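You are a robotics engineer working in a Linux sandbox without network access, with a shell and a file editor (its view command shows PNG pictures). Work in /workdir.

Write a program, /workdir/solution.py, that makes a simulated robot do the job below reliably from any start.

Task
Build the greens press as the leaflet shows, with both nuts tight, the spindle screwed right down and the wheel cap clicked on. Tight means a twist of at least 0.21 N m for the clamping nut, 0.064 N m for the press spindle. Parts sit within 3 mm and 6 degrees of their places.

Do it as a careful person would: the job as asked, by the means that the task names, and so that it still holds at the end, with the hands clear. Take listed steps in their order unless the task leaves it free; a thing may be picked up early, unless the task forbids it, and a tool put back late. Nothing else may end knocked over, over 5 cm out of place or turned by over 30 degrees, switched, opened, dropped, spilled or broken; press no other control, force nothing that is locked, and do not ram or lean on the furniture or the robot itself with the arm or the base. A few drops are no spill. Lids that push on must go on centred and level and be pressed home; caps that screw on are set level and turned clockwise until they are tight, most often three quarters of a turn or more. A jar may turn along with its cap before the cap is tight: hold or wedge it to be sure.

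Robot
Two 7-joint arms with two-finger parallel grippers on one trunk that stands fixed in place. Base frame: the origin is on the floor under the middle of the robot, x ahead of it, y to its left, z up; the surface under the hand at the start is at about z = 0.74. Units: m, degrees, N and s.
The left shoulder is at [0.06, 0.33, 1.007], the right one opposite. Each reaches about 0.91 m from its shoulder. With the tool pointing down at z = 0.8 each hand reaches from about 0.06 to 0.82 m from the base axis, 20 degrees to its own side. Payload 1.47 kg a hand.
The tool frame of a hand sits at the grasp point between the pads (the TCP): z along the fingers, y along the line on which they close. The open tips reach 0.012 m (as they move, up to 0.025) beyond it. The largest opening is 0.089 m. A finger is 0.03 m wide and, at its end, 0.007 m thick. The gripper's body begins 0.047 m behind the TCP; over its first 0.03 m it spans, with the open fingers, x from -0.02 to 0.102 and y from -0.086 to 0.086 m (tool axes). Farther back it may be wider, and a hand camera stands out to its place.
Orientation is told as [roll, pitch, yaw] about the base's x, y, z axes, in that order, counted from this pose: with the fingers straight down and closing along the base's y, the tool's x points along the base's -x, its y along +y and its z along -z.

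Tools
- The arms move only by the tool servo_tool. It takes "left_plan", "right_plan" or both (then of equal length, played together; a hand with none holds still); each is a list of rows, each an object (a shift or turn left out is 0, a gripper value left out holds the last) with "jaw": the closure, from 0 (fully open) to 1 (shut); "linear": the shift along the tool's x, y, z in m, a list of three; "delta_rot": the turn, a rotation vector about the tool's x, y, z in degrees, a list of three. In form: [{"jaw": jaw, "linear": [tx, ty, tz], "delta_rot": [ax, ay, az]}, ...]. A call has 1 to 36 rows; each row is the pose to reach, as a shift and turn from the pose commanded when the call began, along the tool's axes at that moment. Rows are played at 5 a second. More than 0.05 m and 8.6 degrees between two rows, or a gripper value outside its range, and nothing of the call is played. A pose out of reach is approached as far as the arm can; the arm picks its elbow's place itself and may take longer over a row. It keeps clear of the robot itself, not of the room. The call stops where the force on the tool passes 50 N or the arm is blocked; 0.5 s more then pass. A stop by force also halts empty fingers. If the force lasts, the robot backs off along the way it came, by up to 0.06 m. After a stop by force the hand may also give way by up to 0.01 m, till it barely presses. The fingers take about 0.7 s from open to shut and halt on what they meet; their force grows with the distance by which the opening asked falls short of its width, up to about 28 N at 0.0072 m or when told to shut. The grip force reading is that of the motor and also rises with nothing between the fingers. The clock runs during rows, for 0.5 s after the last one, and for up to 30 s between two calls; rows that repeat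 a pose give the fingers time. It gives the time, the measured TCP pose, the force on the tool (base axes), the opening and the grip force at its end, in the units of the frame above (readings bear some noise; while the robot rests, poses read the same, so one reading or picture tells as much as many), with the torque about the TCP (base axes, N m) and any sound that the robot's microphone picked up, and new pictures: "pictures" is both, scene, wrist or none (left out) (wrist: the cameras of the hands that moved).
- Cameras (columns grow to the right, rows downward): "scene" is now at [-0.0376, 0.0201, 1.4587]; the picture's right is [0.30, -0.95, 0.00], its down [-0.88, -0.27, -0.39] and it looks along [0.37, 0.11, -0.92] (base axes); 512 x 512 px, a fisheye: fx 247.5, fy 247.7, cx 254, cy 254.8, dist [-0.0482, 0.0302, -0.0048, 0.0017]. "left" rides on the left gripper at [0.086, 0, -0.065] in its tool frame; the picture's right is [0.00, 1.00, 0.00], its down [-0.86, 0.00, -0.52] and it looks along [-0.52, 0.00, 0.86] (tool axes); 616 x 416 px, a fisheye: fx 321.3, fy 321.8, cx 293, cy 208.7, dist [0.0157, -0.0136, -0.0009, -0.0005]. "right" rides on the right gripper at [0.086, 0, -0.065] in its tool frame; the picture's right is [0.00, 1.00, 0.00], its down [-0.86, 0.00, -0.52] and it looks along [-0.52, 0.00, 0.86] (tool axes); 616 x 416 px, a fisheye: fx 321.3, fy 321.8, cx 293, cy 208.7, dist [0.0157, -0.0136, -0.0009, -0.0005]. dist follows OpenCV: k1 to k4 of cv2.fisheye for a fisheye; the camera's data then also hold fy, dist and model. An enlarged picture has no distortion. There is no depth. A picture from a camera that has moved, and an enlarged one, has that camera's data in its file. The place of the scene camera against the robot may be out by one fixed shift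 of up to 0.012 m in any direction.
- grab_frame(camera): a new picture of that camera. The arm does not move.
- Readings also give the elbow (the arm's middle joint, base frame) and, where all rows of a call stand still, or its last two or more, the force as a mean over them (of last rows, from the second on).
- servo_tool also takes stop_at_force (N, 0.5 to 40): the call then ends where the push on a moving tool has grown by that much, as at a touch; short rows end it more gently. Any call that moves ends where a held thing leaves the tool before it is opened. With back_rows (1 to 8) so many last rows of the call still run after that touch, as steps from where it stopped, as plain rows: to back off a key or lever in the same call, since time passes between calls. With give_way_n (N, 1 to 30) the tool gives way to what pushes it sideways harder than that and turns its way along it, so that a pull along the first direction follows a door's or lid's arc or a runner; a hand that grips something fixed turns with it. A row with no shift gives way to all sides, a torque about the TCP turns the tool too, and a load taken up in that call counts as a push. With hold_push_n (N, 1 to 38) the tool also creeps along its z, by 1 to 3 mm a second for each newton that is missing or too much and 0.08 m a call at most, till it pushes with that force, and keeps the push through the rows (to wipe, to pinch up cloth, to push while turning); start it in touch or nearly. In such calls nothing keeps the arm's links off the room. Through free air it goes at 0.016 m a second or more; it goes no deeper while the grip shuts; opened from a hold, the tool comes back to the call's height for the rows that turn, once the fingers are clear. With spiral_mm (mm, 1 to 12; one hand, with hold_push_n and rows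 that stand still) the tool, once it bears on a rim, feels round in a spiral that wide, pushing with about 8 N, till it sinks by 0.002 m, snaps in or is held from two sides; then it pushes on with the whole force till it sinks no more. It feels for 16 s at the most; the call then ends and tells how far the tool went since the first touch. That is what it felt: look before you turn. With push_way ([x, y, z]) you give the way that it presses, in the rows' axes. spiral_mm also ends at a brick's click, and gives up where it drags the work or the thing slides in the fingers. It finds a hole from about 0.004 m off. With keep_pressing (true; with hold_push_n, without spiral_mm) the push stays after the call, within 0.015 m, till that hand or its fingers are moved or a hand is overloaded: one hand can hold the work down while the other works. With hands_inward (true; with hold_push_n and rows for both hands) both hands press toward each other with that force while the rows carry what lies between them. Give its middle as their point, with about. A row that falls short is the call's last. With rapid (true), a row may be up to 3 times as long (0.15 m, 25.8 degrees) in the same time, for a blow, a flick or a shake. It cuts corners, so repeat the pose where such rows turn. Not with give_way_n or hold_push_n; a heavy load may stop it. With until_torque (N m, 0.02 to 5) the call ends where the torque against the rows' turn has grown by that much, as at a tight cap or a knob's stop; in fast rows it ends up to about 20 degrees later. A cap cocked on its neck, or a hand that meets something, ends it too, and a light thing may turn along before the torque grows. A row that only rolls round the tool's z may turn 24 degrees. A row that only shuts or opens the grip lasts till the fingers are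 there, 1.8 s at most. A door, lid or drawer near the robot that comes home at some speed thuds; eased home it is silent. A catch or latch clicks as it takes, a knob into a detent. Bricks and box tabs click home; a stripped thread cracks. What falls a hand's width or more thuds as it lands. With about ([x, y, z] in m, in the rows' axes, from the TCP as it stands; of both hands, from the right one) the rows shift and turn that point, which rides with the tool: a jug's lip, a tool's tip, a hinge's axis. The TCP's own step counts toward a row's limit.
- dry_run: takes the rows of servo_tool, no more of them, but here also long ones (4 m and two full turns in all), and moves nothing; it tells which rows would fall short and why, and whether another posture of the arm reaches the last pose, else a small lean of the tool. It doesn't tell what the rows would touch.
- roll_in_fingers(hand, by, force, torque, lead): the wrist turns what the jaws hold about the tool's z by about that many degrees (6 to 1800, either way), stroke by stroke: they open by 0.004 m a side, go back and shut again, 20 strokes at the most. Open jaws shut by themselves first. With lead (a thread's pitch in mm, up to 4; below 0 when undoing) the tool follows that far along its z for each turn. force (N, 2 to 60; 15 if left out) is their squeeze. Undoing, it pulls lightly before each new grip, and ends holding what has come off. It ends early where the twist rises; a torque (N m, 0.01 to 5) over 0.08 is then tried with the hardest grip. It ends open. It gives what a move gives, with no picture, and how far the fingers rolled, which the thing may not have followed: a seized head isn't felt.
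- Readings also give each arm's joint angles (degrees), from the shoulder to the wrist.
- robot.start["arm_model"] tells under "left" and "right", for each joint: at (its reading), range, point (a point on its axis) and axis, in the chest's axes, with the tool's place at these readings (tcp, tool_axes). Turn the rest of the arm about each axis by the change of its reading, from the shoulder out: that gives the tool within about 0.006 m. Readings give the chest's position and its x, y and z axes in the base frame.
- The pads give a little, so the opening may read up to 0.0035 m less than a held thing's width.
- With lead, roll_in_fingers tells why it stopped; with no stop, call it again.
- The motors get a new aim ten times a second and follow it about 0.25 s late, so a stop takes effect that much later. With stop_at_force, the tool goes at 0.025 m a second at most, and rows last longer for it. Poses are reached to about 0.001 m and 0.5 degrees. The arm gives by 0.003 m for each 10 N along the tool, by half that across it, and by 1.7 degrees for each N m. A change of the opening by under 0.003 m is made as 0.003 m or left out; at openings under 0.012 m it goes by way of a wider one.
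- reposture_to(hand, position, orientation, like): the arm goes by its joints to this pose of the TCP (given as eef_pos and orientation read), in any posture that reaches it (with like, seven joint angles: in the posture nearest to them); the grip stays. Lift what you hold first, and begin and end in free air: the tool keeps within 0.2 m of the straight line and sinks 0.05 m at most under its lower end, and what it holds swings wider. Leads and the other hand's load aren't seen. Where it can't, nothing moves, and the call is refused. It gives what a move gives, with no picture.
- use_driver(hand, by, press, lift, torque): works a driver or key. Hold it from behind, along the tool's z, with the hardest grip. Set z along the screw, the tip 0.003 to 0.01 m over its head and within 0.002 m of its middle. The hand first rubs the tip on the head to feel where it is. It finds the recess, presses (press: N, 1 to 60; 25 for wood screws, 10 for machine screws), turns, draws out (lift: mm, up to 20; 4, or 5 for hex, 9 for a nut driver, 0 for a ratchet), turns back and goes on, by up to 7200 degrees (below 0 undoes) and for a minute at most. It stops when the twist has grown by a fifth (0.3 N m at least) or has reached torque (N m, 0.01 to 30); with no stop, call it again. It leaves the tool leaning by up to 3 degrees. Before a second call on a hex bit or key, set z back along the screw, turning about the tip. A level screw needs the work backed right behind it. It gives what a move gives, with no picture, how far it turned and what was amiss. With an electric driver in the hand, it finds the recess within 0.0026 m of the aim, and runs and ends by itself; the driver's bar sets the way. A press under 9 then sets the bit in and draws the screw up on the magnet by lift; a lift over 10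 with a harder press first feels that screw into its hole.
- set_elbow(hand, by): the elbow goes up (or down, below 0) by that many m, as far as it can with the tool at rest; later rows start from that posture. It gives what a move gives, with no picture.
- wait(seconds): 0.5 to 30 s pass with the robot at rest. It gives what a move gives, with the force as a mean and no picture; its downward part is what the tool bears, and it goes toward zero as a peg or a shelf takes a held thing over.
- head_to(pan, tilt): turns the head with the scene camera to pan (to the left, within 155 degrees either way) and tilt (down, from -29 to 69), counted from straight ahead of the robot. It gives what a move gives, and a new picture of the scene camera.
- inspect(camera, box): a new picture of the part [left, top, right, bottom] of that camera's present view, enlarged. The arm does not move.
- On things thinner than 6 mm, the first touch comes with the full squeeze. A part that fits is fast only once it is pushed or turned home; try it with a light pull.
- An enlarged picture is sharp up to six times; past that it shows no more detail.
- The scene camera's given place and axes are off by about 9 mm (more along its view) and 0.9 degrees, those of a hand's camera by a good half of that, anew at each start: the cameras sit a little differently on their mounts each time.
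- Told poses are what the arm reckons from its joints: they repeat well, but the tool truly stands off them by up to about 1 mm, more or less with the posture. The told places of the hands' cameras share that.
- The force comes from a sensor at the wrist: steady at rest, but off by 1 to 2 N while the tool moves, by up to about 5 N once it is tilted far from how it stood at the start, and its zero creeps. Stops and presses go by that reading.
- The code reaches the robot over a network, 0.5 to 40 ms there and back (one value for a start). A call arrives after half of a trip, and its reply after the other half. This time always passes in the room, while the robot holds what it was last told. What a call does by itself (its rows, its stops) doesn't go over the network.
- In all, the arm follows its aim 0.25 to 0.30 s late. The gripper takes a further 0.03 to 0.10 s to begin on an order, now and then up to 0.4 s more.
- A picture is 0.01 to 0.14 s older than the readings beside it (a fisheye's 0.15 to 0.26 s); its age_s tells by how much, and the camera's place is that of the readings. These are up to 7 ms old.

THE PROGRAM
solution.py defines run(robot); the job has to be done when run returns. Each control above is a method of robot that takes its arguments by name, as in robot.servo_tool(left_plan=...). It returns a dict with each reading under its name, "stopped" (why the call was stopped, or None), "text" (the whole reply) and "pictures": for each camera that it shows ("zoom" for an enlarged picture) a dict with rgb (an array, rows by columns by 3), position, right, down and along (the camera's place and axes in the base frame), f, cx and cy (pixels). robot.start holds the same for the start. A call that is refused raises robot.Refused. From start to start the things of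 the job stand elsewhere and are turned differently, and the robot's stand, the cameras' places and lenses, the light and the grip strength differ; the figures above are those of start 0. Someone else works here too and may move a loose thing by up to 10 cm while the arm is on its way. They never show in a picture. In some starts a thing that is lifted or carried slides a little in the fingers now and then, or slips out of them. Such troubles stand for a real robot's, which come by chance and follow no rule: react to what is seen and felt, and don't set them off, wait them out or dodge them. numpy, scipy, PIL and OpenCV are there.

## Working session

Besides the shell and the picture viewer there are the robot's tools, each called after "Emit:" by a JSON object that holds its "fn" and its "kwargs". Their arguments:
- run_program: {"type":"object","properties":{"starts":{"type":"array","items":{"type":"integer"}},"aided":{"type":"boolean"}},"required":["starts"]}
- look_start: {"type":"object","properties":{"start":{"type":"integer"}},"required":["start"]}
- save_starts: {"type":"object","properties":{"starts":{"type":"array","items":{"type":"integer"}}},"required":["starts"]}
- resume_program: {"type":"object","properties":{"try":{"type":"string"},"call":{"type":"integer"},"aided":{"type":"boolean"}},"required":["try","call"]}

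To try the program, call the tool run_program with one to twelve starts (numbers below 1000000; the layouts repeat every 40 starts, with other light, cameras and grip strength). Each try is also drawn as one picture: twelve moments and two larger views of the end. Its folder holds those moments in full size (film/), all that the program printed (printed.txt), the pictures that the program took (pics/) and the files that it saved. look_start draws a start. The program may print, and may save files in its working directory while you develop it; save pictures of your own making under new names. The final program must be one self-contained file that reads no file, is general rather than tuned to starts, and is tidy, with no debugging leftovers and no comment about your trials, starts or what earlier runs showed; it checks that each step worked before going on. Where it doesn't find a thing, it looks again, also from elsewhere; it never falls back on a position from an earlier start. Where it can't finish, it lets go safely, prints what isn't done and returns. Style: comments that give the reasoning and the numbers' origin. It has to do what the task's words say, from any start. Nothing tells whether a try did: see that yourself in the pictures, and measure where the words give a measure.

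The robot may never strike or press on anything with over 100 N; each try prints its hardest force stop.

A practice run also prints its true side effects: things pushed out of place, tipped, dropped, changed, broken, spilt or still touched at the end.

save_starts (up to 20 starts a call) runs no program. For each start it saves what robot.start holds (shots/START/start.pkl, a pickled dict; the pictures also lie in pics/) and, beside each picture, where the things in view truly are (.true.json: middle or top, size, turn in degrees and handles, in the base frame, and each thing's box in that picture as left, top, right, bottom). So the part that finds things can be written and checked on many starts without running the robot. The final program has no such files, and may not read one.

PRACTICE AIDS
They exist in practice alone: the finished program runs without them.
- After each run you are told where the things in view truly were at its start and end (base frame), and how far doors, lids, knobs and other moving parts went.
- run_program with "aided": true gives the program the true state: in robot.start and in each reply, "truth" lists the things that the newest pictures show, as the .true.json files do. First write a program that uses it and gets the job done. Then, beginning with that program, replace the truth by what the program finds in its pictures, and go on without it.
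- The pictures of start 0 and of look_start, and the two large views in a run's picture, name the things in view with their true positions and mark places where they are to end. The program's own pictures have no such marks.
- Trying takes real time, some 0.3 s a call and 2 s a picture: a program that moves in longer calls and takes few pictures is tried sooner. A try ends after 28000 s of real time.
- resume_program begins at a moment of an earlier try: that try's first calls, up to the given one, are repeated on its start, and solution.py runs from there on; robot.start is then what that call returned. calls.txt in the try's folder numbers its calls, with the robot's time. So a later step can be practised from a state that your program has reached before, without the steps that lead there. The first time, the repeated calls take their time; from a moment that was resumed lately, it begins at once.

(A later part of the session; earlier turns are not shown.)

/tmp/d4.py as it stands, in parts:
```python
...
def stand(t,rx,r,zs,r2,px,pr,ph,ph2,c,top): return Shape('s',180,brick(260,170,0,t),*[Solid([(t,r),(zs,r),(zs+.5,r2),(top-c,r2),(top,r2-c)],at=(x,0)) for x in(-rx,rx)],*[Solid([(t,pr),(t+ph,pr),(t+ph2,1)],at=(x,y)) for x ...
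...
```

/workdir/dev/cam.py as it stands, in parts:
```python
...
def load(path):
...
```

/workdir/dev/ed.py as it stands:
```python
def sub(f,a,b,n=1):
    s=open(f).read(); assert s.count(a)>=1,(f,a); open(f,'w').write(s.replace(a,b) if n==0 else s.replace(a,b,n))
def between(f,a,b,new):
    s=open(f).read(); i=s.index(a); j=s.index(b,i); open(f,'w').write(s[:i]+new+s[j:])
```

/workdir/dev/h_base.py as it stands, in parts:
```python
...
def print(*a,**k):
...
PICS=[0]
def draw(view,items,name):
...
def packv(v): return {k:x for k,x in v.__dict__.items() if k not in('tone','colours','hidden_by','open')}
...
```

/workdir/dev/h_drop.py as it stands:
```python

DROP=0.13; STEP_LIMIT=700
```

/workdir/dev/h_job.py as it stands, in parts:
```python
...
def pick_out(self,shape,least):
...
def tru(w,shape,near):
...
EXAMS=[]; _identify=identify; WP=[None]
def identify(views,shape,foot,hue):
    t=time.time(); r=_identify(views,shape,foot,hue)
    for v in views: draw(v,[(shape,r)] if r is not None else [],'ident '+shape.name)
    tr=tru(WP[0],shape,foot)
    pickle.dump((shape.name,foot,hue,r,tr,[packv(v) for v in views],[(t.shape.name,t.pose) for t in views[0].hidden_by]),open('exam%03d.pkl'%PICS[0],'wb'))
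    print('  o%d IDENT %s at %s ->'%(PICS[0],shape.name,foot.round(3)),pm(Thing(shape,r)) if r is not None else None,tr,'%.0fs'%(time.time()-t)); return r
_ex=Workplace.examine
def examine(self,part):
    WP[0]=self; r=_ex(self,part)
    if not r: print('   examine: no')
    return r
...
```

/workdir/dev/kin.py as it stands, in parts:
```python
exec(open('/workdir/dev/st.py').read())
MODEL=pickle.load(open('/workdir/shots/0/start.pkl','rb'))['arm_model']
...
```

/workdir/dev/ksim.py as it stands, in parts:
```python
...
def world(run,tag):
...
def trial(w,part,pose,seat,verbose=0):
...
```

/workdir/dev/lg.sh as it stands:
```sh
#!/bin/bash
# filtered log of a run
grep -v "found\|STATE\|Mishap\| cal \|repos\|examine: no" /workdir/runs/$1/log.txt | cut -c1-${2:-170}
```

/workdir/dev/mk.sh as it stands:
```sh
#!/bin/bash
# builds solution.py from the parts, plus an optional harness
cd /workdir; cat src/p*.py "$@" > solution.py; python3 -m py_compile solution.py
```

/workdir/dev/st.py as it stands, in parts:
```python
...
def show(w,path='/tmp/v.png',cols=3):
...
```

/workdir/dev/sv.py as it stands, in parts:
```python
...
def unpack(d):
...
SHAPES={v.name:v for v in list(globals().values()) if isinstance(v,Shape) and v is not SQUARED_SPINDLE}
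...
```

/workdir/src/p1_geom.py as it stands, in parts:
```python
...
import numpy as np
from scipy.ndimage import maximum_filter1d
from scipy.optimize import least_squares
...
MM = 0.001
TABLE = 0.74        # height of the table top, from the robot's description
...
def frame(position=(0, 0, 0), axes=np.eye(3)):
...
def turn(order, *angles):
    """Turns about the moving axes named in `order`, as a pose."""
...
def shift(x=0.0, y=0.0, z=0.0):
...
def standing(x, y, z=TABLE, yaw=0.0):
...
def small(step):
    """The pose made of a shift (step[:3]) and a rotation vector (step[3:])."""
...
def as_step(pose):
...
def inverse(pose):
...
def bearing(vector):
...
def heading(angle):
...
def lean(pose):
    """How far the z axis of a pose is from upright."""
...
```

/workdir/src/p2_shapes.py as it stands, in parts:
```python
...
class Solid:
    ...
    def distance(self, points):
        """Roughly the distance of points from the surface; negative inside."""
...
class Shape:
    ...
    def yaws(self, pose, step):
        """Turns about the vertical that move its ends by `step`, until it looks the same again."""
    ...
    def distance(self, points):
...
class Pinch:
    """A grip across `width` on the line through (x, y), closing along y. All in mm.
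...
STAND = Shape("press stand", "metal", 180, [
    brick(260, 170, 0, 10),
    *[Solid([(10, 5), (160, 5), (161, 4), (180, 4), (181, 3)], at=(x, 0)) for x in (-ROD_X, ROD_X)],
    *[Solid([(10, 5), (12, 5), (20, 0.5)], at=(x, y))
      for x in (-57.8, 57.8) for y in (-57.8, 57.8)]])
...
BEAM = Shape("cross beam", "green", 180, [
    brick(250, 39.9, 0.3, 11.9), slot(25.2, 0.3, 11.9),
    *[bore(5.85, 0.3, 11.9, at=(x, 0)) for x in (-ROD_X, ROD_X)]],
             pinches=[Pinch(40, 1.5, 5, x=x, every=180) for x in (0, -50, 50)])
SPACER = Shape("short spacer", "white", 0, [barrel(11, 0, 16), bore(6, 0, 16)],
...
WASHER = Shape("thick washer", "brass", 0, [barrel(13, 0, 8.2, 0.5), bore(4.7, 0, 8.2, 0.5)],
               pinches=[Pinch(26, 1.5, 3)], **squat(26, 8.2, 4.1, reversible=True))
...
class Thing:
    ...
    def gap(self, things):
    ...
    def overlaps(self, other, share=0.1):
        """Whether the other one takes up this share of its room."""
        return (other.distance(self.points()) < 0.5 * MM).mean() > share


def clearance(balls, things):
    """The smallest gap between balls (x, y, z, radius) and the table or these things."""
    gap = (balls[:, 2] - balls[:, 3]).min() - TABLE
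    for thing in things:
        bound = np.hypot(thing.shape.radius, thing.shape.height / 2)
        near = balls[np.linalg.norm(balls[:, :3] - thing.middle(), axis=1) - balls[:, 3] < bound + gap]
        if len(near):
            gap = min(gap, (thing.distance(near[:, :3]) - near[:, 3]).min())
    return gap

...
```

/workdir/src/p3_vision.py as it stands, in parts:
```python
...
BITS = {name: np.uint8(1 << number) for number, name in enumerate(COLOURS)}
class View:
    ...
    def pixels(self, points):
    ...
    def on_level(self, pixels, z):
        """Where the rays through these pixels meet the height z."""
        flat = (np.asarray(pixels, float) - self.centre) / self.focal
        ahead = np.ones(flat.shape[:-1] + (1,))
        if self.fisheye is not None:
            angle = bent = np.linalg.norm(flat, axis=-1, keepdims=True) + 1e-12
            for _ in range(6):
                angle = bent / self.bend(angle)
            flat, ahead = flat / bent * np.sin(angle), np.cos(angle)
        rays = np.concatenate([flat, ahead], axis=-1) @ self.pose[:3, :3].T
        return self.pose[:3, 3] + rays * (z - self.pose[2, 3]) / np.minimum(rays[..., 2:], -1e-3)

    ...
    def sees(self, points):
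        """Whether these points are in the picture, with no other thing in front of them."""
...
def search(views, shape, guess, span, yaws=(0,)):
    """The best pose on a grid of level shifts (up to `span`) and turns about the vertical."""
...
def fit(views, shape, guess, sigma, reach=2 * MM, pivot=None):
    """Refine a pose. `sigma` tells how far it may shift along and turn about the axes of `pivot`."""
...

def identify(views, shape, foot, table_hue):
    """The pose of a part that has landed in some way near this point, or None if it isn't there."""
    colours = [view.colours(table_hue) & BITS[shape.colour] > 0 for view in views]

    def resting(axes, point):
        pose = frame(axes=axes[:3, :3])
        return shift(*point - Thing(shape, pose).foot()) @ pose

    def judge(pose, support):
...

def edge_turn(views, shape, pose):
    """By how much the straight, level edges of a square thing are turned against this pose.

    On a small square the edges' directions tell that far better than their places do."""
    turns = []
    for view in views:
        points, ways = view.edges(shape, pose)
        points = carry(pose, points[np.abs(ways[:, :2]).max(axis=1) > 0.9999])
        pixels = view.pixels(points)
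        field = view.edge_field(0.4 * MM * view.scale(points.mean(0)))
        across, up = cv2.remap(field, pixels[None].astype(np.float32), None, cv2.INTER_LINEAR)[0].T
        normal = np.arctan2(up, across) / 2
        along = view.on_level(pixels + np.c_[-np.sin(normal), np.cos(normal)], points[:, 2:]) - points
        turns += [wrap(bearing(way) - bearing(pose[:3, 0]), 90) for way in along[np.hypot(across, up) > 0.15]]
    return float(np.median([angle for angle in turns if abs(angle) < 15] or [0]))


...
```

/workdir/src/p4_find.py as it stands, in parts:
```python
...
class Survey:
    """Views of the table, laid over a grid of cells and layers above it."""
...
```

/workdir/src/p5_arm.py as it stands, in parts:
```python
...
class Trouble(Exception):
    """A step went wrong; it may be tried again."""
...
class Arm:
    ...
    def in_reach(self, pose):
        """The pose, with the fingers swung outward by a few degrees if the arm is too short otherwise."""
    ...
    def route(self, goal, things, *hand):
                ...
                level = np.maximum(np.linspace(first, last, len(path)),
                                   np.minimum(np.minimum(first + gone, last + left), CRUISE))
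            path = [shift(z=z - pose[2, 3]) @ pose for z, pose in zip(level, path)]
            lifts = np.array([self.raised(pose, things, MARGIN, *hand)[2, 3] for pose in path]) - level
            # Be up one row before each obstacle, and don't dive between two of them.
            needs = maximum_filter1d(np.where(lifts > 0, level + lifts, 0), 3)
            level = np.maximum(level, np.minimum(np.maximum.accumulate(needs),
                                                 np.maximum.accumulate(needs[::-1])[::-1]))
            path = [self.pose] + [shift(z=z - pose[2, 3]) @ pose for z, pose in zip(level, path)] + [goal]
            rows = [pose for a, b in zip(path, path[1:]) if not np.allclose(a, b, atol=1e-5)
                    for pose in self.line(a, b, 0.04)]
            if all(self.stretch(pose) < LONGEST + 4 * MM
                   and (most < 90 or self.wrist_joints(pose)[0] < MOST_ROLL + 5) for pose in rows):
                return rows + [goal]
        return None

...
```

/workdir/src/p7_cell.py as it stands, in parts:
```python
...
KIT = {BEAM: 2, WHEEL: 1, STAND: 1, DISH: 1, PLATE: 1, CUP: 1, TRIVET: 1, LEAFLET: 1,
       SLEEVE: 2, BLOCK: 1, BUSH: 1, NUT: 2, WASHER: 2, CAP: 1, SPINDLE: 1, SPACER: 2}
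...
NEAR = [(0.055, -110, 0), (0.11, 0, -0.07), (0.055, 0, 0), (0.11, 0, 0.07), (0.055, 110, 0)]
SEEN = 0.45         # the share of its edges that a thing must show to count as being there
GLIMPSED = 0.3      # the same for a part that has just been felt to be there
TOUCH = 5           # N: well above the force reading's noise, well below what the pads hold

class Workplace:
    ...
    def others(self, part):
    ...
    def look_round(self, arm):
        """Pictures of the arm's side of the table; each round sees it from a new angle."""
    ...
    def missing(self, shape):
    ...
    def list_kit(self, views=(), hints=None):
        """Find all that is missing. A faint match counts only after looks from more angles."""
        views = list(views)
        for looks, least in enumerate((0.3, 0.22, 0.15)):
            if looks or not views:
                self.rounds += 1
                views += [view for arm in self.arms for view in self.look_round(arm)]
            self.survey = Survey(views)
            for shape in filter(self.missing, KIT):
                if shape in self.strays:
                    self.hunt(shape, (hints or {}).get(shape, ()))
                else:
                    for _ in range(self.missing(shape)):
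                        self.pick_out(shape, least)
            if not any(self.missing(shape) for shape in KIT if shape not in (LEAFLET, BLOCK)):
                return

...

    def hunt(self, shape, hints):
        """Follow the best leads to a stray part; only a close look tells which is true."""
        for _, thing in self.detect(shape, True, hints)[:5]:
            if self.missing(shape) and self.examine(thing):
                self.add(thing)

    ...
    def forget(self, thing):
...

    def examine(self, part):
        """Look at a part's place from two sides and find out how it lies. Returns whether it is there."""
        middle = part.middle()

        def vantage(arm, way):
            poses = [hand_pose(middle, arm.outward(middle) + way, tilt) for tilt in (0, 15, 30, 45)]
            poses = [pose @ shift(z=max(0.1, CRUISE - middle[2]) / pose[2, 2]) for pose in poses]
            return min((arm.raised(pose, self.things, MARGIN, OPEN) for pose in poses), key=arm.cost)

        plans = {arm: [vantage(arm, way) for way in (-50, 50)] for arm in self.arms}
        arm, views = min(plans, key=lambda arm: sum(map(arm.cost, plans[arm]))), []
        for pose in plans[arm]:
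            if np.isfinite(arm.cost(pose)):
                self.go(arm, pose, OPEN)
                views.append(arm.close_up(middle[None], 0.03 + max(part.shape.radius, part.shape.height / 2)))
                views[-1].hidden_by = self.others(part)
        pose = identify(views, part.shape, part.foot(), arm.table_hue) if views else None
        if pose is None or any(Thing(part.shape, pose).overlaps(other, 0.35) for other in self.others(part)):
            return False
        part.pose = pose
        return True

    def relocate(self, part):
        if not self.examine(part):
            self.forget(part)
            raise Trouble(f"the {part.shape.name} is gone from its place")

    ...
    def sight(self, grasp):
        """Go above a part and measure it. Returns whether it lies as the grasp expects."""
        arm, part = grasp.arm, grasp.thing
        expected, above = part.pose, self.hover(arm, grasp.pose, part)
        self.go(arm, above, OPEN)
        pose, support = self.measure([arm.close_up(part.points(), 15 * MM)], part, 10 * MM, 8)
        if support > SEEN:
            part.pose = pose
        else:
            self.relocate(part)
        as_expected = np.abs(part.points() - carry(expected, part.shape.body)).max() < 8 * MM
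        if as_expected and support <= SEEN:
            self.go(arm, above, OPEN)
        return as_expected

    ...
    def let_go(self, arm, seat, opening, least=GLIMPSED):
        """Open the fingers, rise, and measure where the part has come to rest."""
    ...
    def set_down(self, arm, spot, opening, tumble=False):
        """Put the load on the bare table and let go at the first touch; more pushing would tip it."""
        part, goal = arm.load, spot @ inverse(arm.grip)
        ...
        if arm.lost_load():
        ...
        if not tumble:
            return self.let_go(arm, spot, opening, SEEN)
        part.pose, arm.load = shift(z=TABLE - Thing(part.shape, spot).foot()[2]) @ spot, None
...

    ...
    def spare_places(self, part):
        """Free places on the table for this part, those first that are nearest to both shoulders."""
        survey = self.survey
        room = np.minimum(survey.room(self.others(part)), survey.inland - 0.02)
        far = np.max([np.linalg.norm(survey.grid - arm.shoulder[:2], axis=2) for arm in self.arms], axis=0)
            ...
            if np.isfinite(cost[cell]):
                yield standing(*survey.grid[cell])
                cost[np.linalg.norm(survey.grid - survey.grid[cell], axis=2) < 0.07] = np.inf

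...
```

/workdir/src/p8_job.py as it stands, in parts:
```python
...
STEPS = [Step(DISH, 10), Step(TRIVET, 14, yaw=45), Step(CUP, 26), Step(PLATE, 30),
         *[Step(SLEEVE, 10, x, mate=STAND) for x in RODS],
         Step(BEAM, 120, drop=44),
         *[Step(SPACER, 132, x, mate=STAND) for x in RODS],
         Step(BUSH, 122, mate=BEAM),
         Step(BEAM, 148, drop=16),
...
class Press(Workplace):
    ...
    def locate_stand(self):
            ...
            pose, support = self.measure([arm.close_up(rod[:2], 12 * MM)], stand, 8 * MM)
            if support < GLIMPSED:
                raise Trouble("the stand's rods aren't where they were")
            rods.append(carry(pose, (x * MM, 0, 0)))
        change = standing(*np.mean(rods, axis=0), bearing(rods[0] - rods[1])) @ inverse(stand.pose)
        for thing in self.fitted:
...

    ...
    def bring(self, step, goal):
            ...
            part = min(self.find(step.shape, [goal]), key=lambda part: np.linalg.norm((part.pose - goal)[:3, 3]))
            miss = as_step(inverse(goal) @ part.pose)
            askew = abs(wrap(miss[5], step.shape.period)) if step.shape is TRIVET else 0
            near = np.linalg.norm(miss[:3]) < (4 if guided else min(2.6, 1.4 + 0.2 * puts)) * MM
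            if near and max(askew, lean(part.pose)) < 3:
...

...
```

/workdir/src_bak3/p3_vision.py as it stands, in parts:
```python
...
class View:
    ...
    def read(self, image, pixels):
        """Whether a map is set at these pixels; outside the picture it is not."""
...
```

```bash
cd /workdir; cat dev/sv.py | head -20; cat > /tmp/e.py <<'E'
exec(open('/workdir/dev/ed.py').read())
S,V,F,P,C='src/p2_shapes.py','src/p3_vision.py','src/p4_find.py','src/p6_plan.py','src/p7_cell.py'
sub(S,'''        return (other.distance(self.points()) < 0.5 * MM).mean() > share
''','''        return (other.distance(self.points()) < 0.5 * MM).mean() > share

    def sunk(self, things, offset):
        """The share of it that would be in the table or these things if it were shifted so (mm)."""
        points = self.points() + np.multiply(offset, MM)
        return (np.min([points[:, 2] - TABLE] + [thing.distance(points) for thing in things], axis=0) < 0).mean()

    def has_room(self, things):
        """Whether it can be there beside these things, if a pose may be 3 mm out."""
        near = [thing for thing in things if self.gap([thing]) < 6 * MM]
        return any(self.sunk(near, offset) < 0.015 for offset in product((0, -3, 3), (0, -3, 3), (0, 1, 4, -2)))
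''')
between(V,'def identify(','def edge_turn','''def identify(views, shape, foot, table_hue, others):
    """How a part has landed near this point: its pose, and the support for it (0 if it isn't there)."""
    colours = [view.colours(table_hue) & BITS[shape.colour] > 0 for view in views]

    def resting(axes, point):
        pose = frame(axes=axes[:3, :3])
        return shift(*point - Thing(shape, pose).foot()) @ pose

    def judge(pose, support):
        """A pose that accounts for more edges wins: a part may show all that another way up would."""
        part, edges, own = Thing(shape, pose), 0, [np.zeros(1)]
        for view, colour in zip(views, colours):
            edges += len(view.edges(shape, pose)[0])
            column, row = view.pixels(part.points()[view.sees(part.points())]).astype(int).T
            own.append(colour[row, column])
        own = np.concatenate(own)
        # A few edges that peep out from behind another thing would match almost anywhere.
        possible = own.mean() > 0.4 and len(own) > 0.4 * len(shape.body) * len(views) and part.has_room(others)
        # What seems to float is wrong, unless it lies on a thing that hasn't been found.
        support -= 0.2 * (part.sunk(others, (0, 0, -5)) == 0)
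        return edges * (support - 0.3) * own.mean() * (1 if possible else 0.3), support * possible, pose

    def attempt(guess, span, yaws):
        guess = search(views, shape, guess, span, yaws)
        return judge(*fit(views, shape, guess, [0.004, 0.004, 0.006, 6, 6, 5], span / 5))

    def best(results, count):
        return sorted(results, key=lambda result: -result[0])[:count]

    # First as if it lay level, there or on a flat part; then leaning every way.
    results = best([attempt(resting(rest, foot + (0, 0, lift)), 0.03, shape.yaws(rest, 5 * MM))
                    for rest in (*shape.rests, *shape.falls) for lift in (0, 11 * MM)], 2)
    if results[0][1] < 0.8:
        results += [attempt(resting(small(np.r_[0, 0, 0, heading(way) * tilt]) @ pose,
                                    np.r_[Thing(shape, pose).middle()[:2], foot[2]]), 0.015, (-4, 0, 4))
                    for *_, pose in results for tilt in (10, 22) for way in range(0, 360, 60)]
    if best(results, 1)[0][1] < 0.8 and shape.radius < 0.03:
        # A small part may stand at any angle against another.
        floors = [foot] + [np.r_[foot[:2], TABLE]] * (TABLE + 4 * MM < foot[2] < TABLE + 0.03)
        results += [attempt(resting(turn("Y", tilt), floor), 0.02, range(0, 360, 20))
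                    for tilt in range(18, 170, 16) for floor in floors]
    _, support, pose = best(results, 1)[0]
    # What lies nearly in one of its resting poses, or nearly on the table, does so exactly.
    for rest in (*shape.rests, *shape.falls):
        if abs(lean(pose) - lean(rest)) < 2.5:
            middle, up = Thing(shape, pose).middle(), pose[:3, 2]
            righting = small(np.r_[0, 0, 0, heading(bearing(up) + 90) * (lean(rest) - lean(pose))])
            pose = shift(*middle) @ righting @ shift(*-middle) @ pose
            break
    height = Thing(shape, pose).foot()[2] - TABLE
    return shift(z=-height + 0.2 * MM) @ pose if height < 2.5 * MM else pose, support


''')
E
python3 /tmp/e.py
cat > dev/idt.py <<'E'
exec(open('/workdir/dev/st.py').read())
import re,time
def pm(t): m=t.middle(); return '(%.3f %.3f z%.0f l%.0f)'%(m[0],m[1],(m[2]-TABLE)*1e3,lean(t.pose))
def ev(f):
    name,foot,hue,r,tr,vs,hb=pickle.load(open(f,'rb')); shape=SHAPES[name]; views=[unpack(v) for v in vs]; others=[Thing(SHAPES[n],p) for n,p in hb]
    for v in views: v.hidden_by=others
    t=time.time(); pose,sup=identify(views,shape,foot,hue,others)
    m=re.match(r'TRUE \((\S+) (\S+) z(\S+) tilt(\S+)',tr); tag='?'
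    if m:
        x,y,z,tl=map(float,m.groups()); there=np.hypot(x-foot[0],y-foot[1])<.04; ok=np.linalg.norm(Thing(shape,pose).middle()-(x,y,TABLE+z/1e3))<.006
        tag=('ok' if ok else 'WRONG') if there else 'absent'
    print(f.split('/')[-2][2:].replace('start',''),f[-7:-4],name.split()[1],'%.2f'%sup,tag,pm(Thing(shape,pose)),'was' if r is not None else 'none',tr[5:].split(' yaw')[0] if tag=='WRONG' else '','%.0fs'%(time.time()-t),flush=True)
if __name__=='__main__':
    for f in sys.argv[1:]: ev(f)
E
ls runs/043*/exam*.pkl runs/04[01]*/exam*.pkl runs/042_start212/exam0{06,14,16,18,38}.pkl runs/042_start205/exam{004,192}.pkl > /tmp/fl; wc -l /tmp/fl; export OMP_NUM_THREADS=1; (python3 dev/idt.py $(sed -n '1~2p' /tmp/fl) > /tmp/o1 2>&1 & python3 dev/idt.py $(sed -n '2~2p' /tmp/fl) > /tmp/o2 2>&1; wait); sort -k4,4n /tmp/o1 /tmp/o2
```

```text
exec(open('/workdir/dev/tools.py').read())
def survey_log(n):
    f=[g for g in sorted(glob.glob(f'/workdir/runs/01[0-4]_start{n}/log.pkl'))][-1]
    return pickle.load(open(f,'rb'))
NAMES={'press stand':STAND,'drip dish':DISH,'cross trivet':TRIVET,'strainer cup':CUP,'press plate':PLATE,'long sleeve':SLEEVE,'cross beam':BEAM,'short spacer':SPACER,'thick washer':WASHER,'square bush':BUSH,'hand wheel':WHEEL,'clamping nut':NUT}
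def truth(n):
    out={}
    for f in glob.glob(f'/workdir/shots/{n%40}/pics/*.true.json'):
        d=json.load(open(f)); d=d if isinstance(d,list) else d.get('things',d)
        for t in d:
            if t['name'] in NAMES:
                out[(t['name'],round(t['centre'][0],2),round(t['centre'][1],2))]=(NAMES[t['name']],standing(*t['centre'][:2],t['foot_top_z'][0],t['yaw']+(30 if 'nut' in t['name'] else 0)))
    return list(out.values())
def unpack(d):
    v=View.__new__(View); v.__dict__.update(d); v.tone=cv2.GaussianBlur(np.log(v.rgb.astype(np.float32)+30),(0,0),.8); v.hidden_by=[]
    v.correct(inverse(v.told)@v.pose); return v
def cal_log(n,run='012'):
    d=pickle.load(open(f'/workdir/runs/{run}_start{n}/log.pkl','rb'))
    return [unpack(v) for v in d['views']],{k:([unpack(v) for v in c],p,f) for k,(c,p,f) in d['cal'].items()}
SHAPES={v.name:v for v in list(globals().values()) if isinstance(v,Shape) and v is not SQUARED_SPINDLE}
64 /tmp/fl
                            ~~~~~~~~^^^^^^^^^^^^^^^^^^^^^^^^^^^^^
                            ~~~~~~~~^^^^^^^^^^^^^^^^^^^^^^^^^^^^^
                           ~~^^^
                           ~~^^^
                      ~~~~~~~~~~~~~~~~~~~~~~~~~^~~~~~~~~~~~~~~~~~~~~~~~~~~~~~~~~~~~~~~~~~~
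                      ~~~~~~~~~~~~~~~~~~~~~~~~~^~~~~~~~~~~~~~~~~~~~~~~~~~~~~~~~~~~~~~~~~~~
    floors = [foot] + [np.r_[foot[:2], TABLE]] * (TABLE + 4 * MM < foot[2] < TABLE + 0.03)
    floors = [foot] + [np.r_[foot[:2], TABLE]] * (TABLE + 4 * MM < foot[2] < TABLE + 0.03)
    for f in sys.argv[1:]: ev(f)
    for f in sys.argv[1:]: ev(f)
    t=time.time(); pose,sup=identify(views,shape,foot,hue,others)
    t=time.time(); pose,sup=identify(views,shape,foot,hue,others)
1_212 003 wheel 0.00 absent (0.522 -0.109 z20 l156) none  12s
Traceback (most recent call last):
Traceback (most recent call last):
TypeError: can't multiply sequence by non-int of type 'numpy.bool'
TypeError: can't multiply sequence by non-int of type 'numpy.bool'
2_205 004 wheel 0.56 ok (0.506 -0.108 z49 l90) none  12s
1_212 030 washer 0.80 ok (0.560 -0.039 z13 l90) was  6s
1_212 005 wheel 0.86 ok (0.498 -0.118 z8 l0) was  6s
1_205 004 wheel 0.88 ok (0.511 -0.017 z8 l0) was  6s
1_205 024 washer 0.95 ok (0.526 0.075 z4 l0) was  1s
  File "/workdir/dev/idt.py", line 7, in ev
  File "/workdir/dev/idt.py", line 7, in ev
  File "/workdir/dev/idt.py", line 14, in <module>
  File "/workdir/dev/idt.py", line 14, in <module>
  File "/workdir/src/p3_vision.py", line 257, in identify
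  File "/workdir/src/p3_vision.py", line 257, in identify
```

```bash
cd /workdir; cat > /tmp/e.py <<'E'
exec(open('/workdir/dev/ed.py').read())
V='src/p3_vision.py'
sub(V,"floors = [foot] + [np.r_[foot[:2], TABLE]] * (TABLE + 4 * MM < foot[2] < TABLE + 0.03)","floors = [foot, np.r_[foot[:2], TABLE]] if 4 * MM < foot[2] - TABLE < 0.03 else [foot]")
E
python3 /tmp/e.py; export OMP_NUM_THREADS=1; (python3 dev/idt.py $(sed -n '1~2p' /tmp/fl) > /tmp/o1 2>&1 & python3 dev/idt.py $(sed -n '2~2p' /tmp/fl) > /tmp/o2 2>&1; wait); sort -k4,4n /tmp/o1 /tmp/o2
```

```text
1_212 003 wheel 0.00 absent (0.522 -0.109 z20 l156) none  11s
2_212 006 cap 0.00 ? (0.833 0.561 z35 l94) was  8s
2_212 014 cap 0.00 ? (0.801 0.578 z18 l0) was  10s
2_212 016 cap 0.00 ? (0.811 0.522 z17 l153) was  10s
2_212 018 cap 0.00 ? (0.402 0.355 z13 l77) was  6s
3_246 054 spacer 0.00 absent (0.706 -0.208 z52 l21) none  7s
3_246 100 washer 0.00 ok (0.427 -0.228 z5 l3) none  10s
3_246 102 washer 0.00 absent (0.694 0.267 z162 l0) none  13s
3_246 123 washer 0.00 ok (0.427 -0.228 z5 l5) none  11s
3_251 044 sleeve 0.00 absent (0.640 0.206 z102 l0) was  20s
3_251 048 sleeve 0.00 absent (0.615 0.191 z86 l55) none  20s
3_255 023 cup 0.32 absent (0.700 0.142 z64 l10) none  5s
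3_250 085 beam 0.40 WRONG (0.670 0.122 z160 l6) none (0.671 0.128 z126 tilt0 9s
3_246 121 washer 0.43 absent (0.692 0.154 z166 l23) none  14s
3_250 077 beam 0.47 WRONG (0.671 0.124 z149 l0) was (0.671 0.128 z126 tilt0 9s
3_255 025 cup 0.52 ok (0.568 0.314 z38 l3) was  5s
2_212 038 cap 0.53 ? (0.638 0.574 z19 l99) was  10s
2_205 004 wheel 0.56 ok (0.506 -0.108 z49 l90) none  11s
3_250 095 beam 0.65 ok (0.568 0.136 z9 l13) was  9s
1_212 023 sleeve 0.68 absent (0.623 -0.173 z11 l90) was  16s
3_250 061 bush 0.70 ok (0.633 -0.119 z13 l0) was  13s
3_250 081 beam 0.72 ok (0.569 0.137 z10 l0) was  9s
2_205 192 plate 0.73 ok (0.537 0.005 z30 l126) was  6s
3_246 113 washer 0.74 ok (0.551 -0.046 z10 l42) none  16s
3_251 052 sleeve 0.77 ok (0.668 0.556 z63 l0) was  22s
3_255 010 trivet 0.78 ok (0.572 0.603 z6 l0) was  4s
3_241 074 bush 0.79 ok (0.547 0.104 z18 l90) was  14s
3_241 078 bush 0.79 ok (0.702 0.004 z14 l7) was  12s
1_212 030 washer 0.80 ok (0.560 -0.039 z13 l90) was  6s
3_251 042 sleeve 0.81 ok (0.683 0.259 z19 l90) was  6s
3_255 111 nut 0.81 ok (0.693 0.037 z180 l4) was  8s
3_250 029 sleeve 0.82 ok (0.742 0.440 z55 l0) was  4s
3_241 025 cup 0.83 ok (0.649 0.234 z56 l0) was  0s
3_246 119 washer 0.83 ok (0.552 -0.045 z11 l134) none  10s
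3_243 100 spindle 0.85 ? (0.392 0.145 z48 l0) was  5s
3_246 060 spacer 0.85 ok (0.636 -0.093 z11 l90) was  1s
3_246 108 washer 0.85 ok (0.552 -0.045 z10 l43) was  16s
3_251 050 sleeve 0.85 ok (0.683 0.259 z20 l90) was  11s
3_251 056 sleeve 0.85 ok (0.403 -0.139 z11 l90) was  5s
1_212 005 wheel 0.86 ok (0.498 -0.118 z8 l0) was  6s
3_241 117 nut 0.86 absent (0.442 -0.139 z15 l90) was  7s
3_246 104 washer 0.86 ok (0.552 -0.045 z10 l43) was  15s
3_246 125 washer 0.86 ok (0.552 -0.045 z10 l43) was  11s
3_246 090 washer 0.87 ok (0.552 -0.045 z10 l43) was  15s
3_246 098 washer 0.87 ok (0.552 -0.045 z10 l43) none  10s
1_205 004 wheel 0.88 ok (0.511 -0.017 z8 l0) was  6s
3_243 112 wheel 0.88 ok (0.440 -0.088 z8 l0) was  6s
3_246 094 washer 0.88 ok (0.552 -0.047 z10 l43) none  16s
3_246 117 washer 0.88 ok (0.552 -0.045 z10 l43) none  10s
3_246 056 spacer 0.89 ok (0.531 -0.170 z8 l0) was  1s
3_246 064 spacer 0.89 ok (0.520 0.089 z8 l0) was  1s
3_251 034 plate 0.89 ok (0.637 -0.065 z37 l0) was  3s
3_243 116 wheel 0.91 ok (0.479 -0.022 z13 l7) was  7s
3_246 115 washer 0.91 ok (0.427 -0.228 z4 l0) was  1s
3_250 091 beam 0.91 ok (0.569 0.136 z12 l15) was  4s
3_246 096 washer 0.92 ok (0.427 -0.228 z4 l0) was  1s
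3_241 113 nut 0.93 absent (0.609 -0.040 z9 l180) was  2s
3_251 112 washer 0.93 ok (0.493 -0.118 z4 l0) was  1s
1_212 034 washer 0.94 ok (0.606 -0.028 z4 l0) was  1s
1_205 024 washer 0.95 ok (0.526 0.075 z4 l0) was  1s
3_243 021 plate 0.95 ok (0.609 -0.091 z37 l0) was  3s
3_241 121 nut 0.96 absent (0.572 -0.119 z9 l0) was  2s
3_246 088 washer 0.96 ok (0.426 -0.228 z4 l0) was  1s
3_250 087 beam 0.98 ok (0.568 0.137 z9 l15) was  4s
```

```bash
cd /workdir; dev/lg.sh 043_start255 210 | sed -n '/DROP strainer/,/step 3/p' | head -24; grep "  stand \[" runs/043_start255/log.txt; dev/lg.sh 043_start255 250 | sed -n '/step 6/,/step 7/p'; dev/lg.sh 043_start255 250 | sed -n '/step 9/,/step 11/p' | grep "#"
```

```text
DROP strainer cup row 6 (0.573 0.304 z200 lean0 b-33)
TROUBLE the strainer cup has slipped out
=== step 2 strainer cup t543 call 207
  HUNT strainer cup 4s round 2 0.48(0.690 0.143 z55 lean1 b99) 0.31(0.568 0.315 z31 lean1 b-0) 0.23(0.681 -0.093 z38 lean1 b0) 0.18(0.748 0.107 z67 lean2 b0) 0.17(0.720 0.189 z66 lean1 b0)
  o23 IDENT strainer cup at [0.69  0.143 0.764] -> None TRUE (0.567 0.313 z37 tilt6 yaw51.0) 5s
  o25 IDENT strainer cup at [0.568 0.315 0.741] -> (0.568 0.314 z38 lean3 b-0) TRUE (0.567 0.313 z37 tilt6 yaw51.0) 4s
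 pick strainer cup left (0.568 0.314 z38 lean3 b-0) [15. -2. -2.] w5 roomy t636 call 240
  o26 sight cup [-1.4 -2.5 0.0|-0.0 0.0 -0.1] 0.56
  o27 take cup [-1.7 -0.2 0.0|0.0 -0.0 -0.2] 0.53
 set down (0.505 0.382 z0 lean0 b-0) [15. -0. -1.] 
   #251 servo l {'stop_at_force': 5} z59.3 F [-0.5, 0.2, -2.5] w 0.0044 stopped in row 12 (left hand): FORCE;  
  o28 let_go cup [1.1 1.4 0.0|0.0 0.0 -0.0] 0.77
 pick strainer cup left (0.507 0.384 z30 lean0 b-0) [-0.  0. -0.] w5 roomy t674 call 256
  o29 sight cup [-0.3 0.2 0.0|0.0 0.0 -0.0] 0.78
  o30 take cup [-1.1 0.3 0.0|0.0 -0.0 -0.0] 0.77
  o31 feel_load cup [-1.9 -2.7 0.0|-0.0 -0.0 -0.1] 0.77
    SLID [0.0 -0.1 -2.7|-0.4 -0.0 -0.0] 0.69 w4.0
  o33 let_go cup [-0.6 -0.3 0.0|-0.0 -0.0 -0.0] 0.82
  off [0.4 -0.0 0.0|0.0 -0.0 180.0]
=== step 3 press plate t703 call 275
  stand [0.6807 0.1423] 98.78
  stand [0.6808 0.1425] 98.76
  stand [0.6807 0.1424] 98.84
=== step 6 cross beam t819 call 335
  o48 locate_stand stand [0.2 0.2 0.0|0.0 0.0 0.0] 0.93
  o49 locate_stand stand [0.1 0.2 0.0|0.0 0.0 0.0] 0.87
  stand [0.6808 0.1425] 98.76
 pick cross beam left (0.519 0.149 z6 lean0 b86) [-94.   0.  -0.] w40 roomy t826 call 341
  o50 sight beam [-0.2 -2.9 0.0|0.0 0.0 -0.2] 0.97
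  o51 take beam [0.3 0.6 0.0|-0.0 0.0 0.1] 0.97
  o52 feel_load beam [-0.1 0.2 0.0|-0.0 0.0 -0.1] 0.99
  o53 feel_load beam [0.0 0.3 0.0|-0.0 -0.0 -0.1] 0.98
  o54 let_go beam [-0.2 -1.2 0.0|-0.0 -0.0 -0.0] 0.94
  off [-0.2 -1.1 0.0|-0.0 0.0 -0.0]
=== step 7 short spacer t859 call 362
   #434 servo l {'stop_at_force': 5} z165.5 F [-1.3, 0.7, -0.1] w 0.036 stopped in row 12 (left hand): FORCE;  
   #436 servo l {'stop_at_force': 10} z164.0 F [-1.0, 0.8, -2.2] w 0.036 stopped in row 5 (left hand): FORCE;  
   #438 servo l {'stop_at_force': 10} z163.9 F [-1.3, 1.0, -0.9] w 0.036 stopped in row 4 (left hand): FORCE;  
   #439 servo l {'hold_push_n': 25, 'spiral_mm': 2} z158.2 F [-1.3, 0.4, 0.2] w 0.036 the left tool went since the first touch: [-0.0022, 0.0007, -0.0059] | stopped in row 5 (left hand): it sank and bears again, or is held from two sides; the command
   #447 servo l {'stop_at_force': 5} z173.7 F [-1.0, 0.5, 0.4] w 0.0 stopped in row 11 (left hand): FORCE;  
   #448 servo l {'hold_push_n': 38} z172.5 F [-13.1, 3.8, 33.8] w 0.0  
   #449 servo l {'hold_push_n': 38} z172.5 F [-15.2, 4.6, 37.9] w 0.0  
   #451 servo l {'stop_at_force': 5} z172.6 F [-1.6, 0.7, 1.6] w 0.0 stopped in row 5 (left hand): FORCE;  
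```

```bash
cd /workdir; cat > /tmp/e.py <<'E'
exec(open('/workdir/dev/ed.py').read())
S,V,F,A,P,C,J=['src/%s.py'%n for n in 'p2_shapes p3_vision p4_find p5_arm p6_plan p7_cell p8_job'.split()]
sub(S,"pinches=[Pinch(40, 1.5, 5, x=x, every=180) for x in (0, -50, 50)])","pinches=[Pinch(40, low, bite, x=x, every=180)\n                      for low, bite in ((1.5, 5), (5.5, 2)) for x in (0, -50, 50)])")
sub(C,'''SEEN = 0.45         # the share of its edges that a thing must show to count as being there
GLIMPSED = 0.3      # the same for a part that has just been felt to be there
''','''# The share of its edges that a thing must show. In plain view it shows over 0.7; chance gives up to 0.55.
SURE = 0.6          # where it may have been moved
SEEN = 0.45         # where only its exact place is in doubt
GLIMPSED = 0.3      # where it has just been felt to be
''')
between(C,"        for looks, least in enumerate((0.3, 0.22, 0.15)):","            if not any(self.missing(shape) for shape in KIT if","""        for looks, least in enumerate((0.3, 0.22, 0.15)):
            if looks or not views:
                self.rounds += 1
                views += [view for arm in self.arms for view in self.look_round(arm)]
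            self.survey = Survey(views)
            # Strays come last, as they may lie on any other thing.
            for shape in sorted(filter(self.missing, KIT), key=lambda shape: shape in self.strays):
                if shape in self.strays:
                    self.hunt(shape, (hints or {}).get(shape, ()), SURE - 0.06 * looks)
                else:
                    for _ in range(self.missing(shape)):
                        self.pick_out(shape, least)
""")
sub(C,"def hunt(self, shape, hints):","def hunt(self, shape, hints, least):")
sub(C,"if self.missing(shape) and self.examine(thing):","if self.missing(shape) and self.examine(thing, least):")
sub(C,"def examine(self, part):","def examine(self, part, least):")
between(C,"        pose = identify(views, part.shape, part.foot(), arm.table_hue) if views else None","    def relocate","""        if not views:
            return False
        pose, support = identify(views, part.shape, part.foot(), arm.table_hue, self.others(part))
        if support > least:
            part.pose = pose
        return support > least

""")
sub(C,"if not self.examine(part):","if not self.examine(part, 0.5):")
sub(C,'''part, 10 * MM, 8)
        if support > SEEN:''','''part, 10 * MM, 8)
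        if support > SURE:''')
sub(C,"if as_expected and support <= SEEN:","if as_expected and support <= SURE:")
sub(C,"return self.let_go(arm, spot, opening, SEEN)","return self.let_go(arm, spot, opening, SURE)")
sub(A,"            path = [self.pose] + [shift(z=z - pose[2, 3]) @ pose for z, pose in zip(level, path)] + [goal]\n","            path = [self.pose, *(self.in_reach(shift(z=z - pose[2, 3]) @ pose) for z, pose in zip(level, path)), goal]\n")
sub(J,'''            miss = as_step(inverse(goal) @ part.pose)
''','''            miss = as_step(inverse(goal) @ part.pose)
            miss[2] -= np.clip(miss[2], -step.entry, 0)     # it may be partly screwed in already
''')
H='dev/h_job.py'
between(H,"def identify(views,shape,foot,hue):","_ex=Workplace.examine","""def identify(views,shape,foot,hue,others):
    t=time.time(); r,sup=_identify(views,shape,foot,hue,others)
    for v in views: draw(v,[(shape,r)],'ident %s %.2f'%(shape.name,sup))
    tr=tru(WP[0],shape,foot)
    pickle.dump((shape.name,foot,hue,r,tr,[packv(v) for v in views],[(t.shape.name,t.pose) for t in others]),open('exam%03d.pkl'%PICS[0],'wb'))
    print('  o%d IDENT %s at %s -> %.2f'%(PICS[0],shape.name.split()[1],foot.round(3),sup),pm(Thing(shape,r)),tr,'%.0fs'%(time.time()-t)); return r,sup
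""")
sub(H,"def examine(self,part):\n    WP[0]=self; r=_ex(self,part)","def examine(self,part,least):\n    WP[0]=self; r=_ex(self,part,least)")
E
python3 /tmp/e.py; dev/mk.sh dev/h_base.py dev/h_job.py dev/h_drop.py; ls runs/043_start250/state_c*; cat > /tmp/t6.py <<'E'
exec(open('/workdir/dev/ksim.py').read())
import os
for f in sorted(glob.glob('/workdir/runs/043_start250/state_c*')):
    w=world('043_start250',os.path.basename(f)[6:-4]); stand=[t for t in w.things if t.shape is STAND][0]
    for part in [t for t in w.loose if t.shape is BEAM]:
        print(f[-8:],len(list(w.spare_places(part)))); trial(w,part,part.pose,stand.pose@STEPS[10].seat,1)
w=world('043_start246','10'); stand=[t for t in w.things if t.shape is STAND][0]; part=[t for t in w.loose if t.shape is WASHER][0]
e=pickle.load(open('/workdir/runs/043_start246/exam090.pkl','rb')); vs=[unpack(v) for v in e[5]]; others=[Thing(SHAPES[n],p) for n,p in e[6]]
for v in vs: v.hidden_by=others
pose,s=identify(vs,WASHER,e[1],e[2],others); trial(w,part,pose,stand.pose@STEPS[11].seat,1)
E
python3 /tmp/t6.py
```

```text
runs/043_start250/state_c395.pkl
runs/043_start250/state_c506.pkl
runs/043_start250/state_c594.pkl
runs/043_start250/state_c633.pkl
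runs/043_start250/state_c671.pkl
c395.pkl 0
    beam [0.45 0.14] b0 l0 ok  jmax [0 0 0 0 0 0 0] elb9.00 0s
c506.pkl 0
BAD beam [0.67 0.13] b-52 l4 no hand can take the cross bea  jmax [0 0 0 0 0 0 0] elb9.00 2s
c594.pkl 0
BAD beam [0.57 0.14] b177 l15 no hand can take the cross bea  jmax [0 0 0 0 0 0 0] elb9.00 2s
c633.pkl 0
BAD beam [0.57 0.14] b177 l15 no hand can take the cross bea  jmax [0 0 0 0 0 0 0] elb9.00 2s
c671.pkl 0
BAD beam [0.57 0.14] b176 l13 no hand can take the cross bea  jmax [0 0 0 0 0 0 0] elb9.00 2s
    washer [ 0.55 -0.05] b97 l43 ok l[-43 40  0] >[1 5 0]@0.58 jmax [ 68  36  63 136  70  84 114] elb1.22 3s
```

```bash
cd /workdir; cat > /tmp/e.py <<'E'
exec(open('/workdir/dev/ed.py').read())
S,V,F,A,P,C,J=['src/%s.py'%n for n in 'p2_shapes p3_vision p4_find p5_arm p6_plan p7_cell p8_job'.split()]
between(C,"        survey = self.survey\n        room = np.minimum","        for _ in range(6):\n            cell","""        survey, radius, yaw = self.survey, part.shape.radius, 0
        room = np.minimum(survey.room(self.others(part)), survey.inland - 0.02)
        if part.shape is BEAM:      # it needs only a strip, across the robot's front like the stand
            room, radius, yaw = minimum_filter1d(room, int(0.22 / survey.CELL), axis=1), 0.025, 90
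        far = np.max([np.linalg.norm(survey.grid - arm.shoulder[:2], axis=2) for arm in self.arms], axis=0)
        cost = np.where(room > radius + 0.015, np.abs(far - 0.58) - 1.5 * room, np.inf)
""")
sub(C,"yield standing(*survey.grid[cell])","yield standing(*survey.grid[cell], TABLE, yaw)")
sub('src/p1_geom.py',"import maximum_filter1d","import maximum_filter1d, minimum_filter1d")
E
python3 /tmp/e.py; dev/mk.sh dev/h_base.py dev/h_job.py dev/h_drop.py; python3 /tmp/t6.py
```

```text
c395.pkl 6
    beam [0.45 0.14] b0 l0 ok  jmax [0 0 0 0 0 0 0] elb9.00 0s
c506.pkl 6
    beam [0.67 0.13] b-52 l4 ok l[-75 -3 -3] >[-68  0  0]@0.47 jmax [ 16  42  21 130   7  86  72] elb1.19 1s
c594.pkl 6
    beam [0.57 0.14] b177 l15 ok l[-63 -14 16] >[-62 -15  0]@0.49 jmax [ 28  30  22 118  38  80  43] elb1.24 1s
c633.pkl 6
    beam [0.57 0.14] b177 l15 ok l[-63 -15 16] >[-62 -15  0]@0.49 jmax [ 28  30  22 118  38  80  43] elb1.23 1s
c671.pkl 6
    beam [0.57 0.14] b176 l13 ok l[ 98 -15 -14] >[-62 -15  0]@0.49 jmax [ 24  27  23 128  42  80  75] elb1.24 1s
    washer [ 0.55 -0.05] b97 l43 ok l[-43 40  0] >[1 5 0]@0.58 jmax [ 68  36  63 136  70  84 114] elb1.22 2s
```

```bash
cd /workdir; cat > /tmp/e.py <<'E'
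exec(open('/workdir/dev/ed.py').read())
S,V,F,A,P,C,J=['src/%s.py'%n for n in 'p2_shapes p3_vision p4_find p5_arm p6_plan p7_cell p8_job'.split()]
sub(J,'''            if support < GLIMPSED:
                raise Trouble("the stand's rods''','''            if support < GLIMPSED:
                if self.fitted == [stand]:      # while it is bare, it can be sought like any part
                    self.forget(self.fitted.pop())
                raise Trouble("the stand's rods''')
E
python3 /tmp/e.py; cat > dev/h_drop.py <<'E'

DROP=0.16; STEP_LIMIT=1500
E
dev/mk.sh dev/h_base.py dev/h_job.py dev/h_drop.py; rm -rf runs/0[0-2]*/pics runs/03[0-6]*/pics
```

```text
(no output)
```

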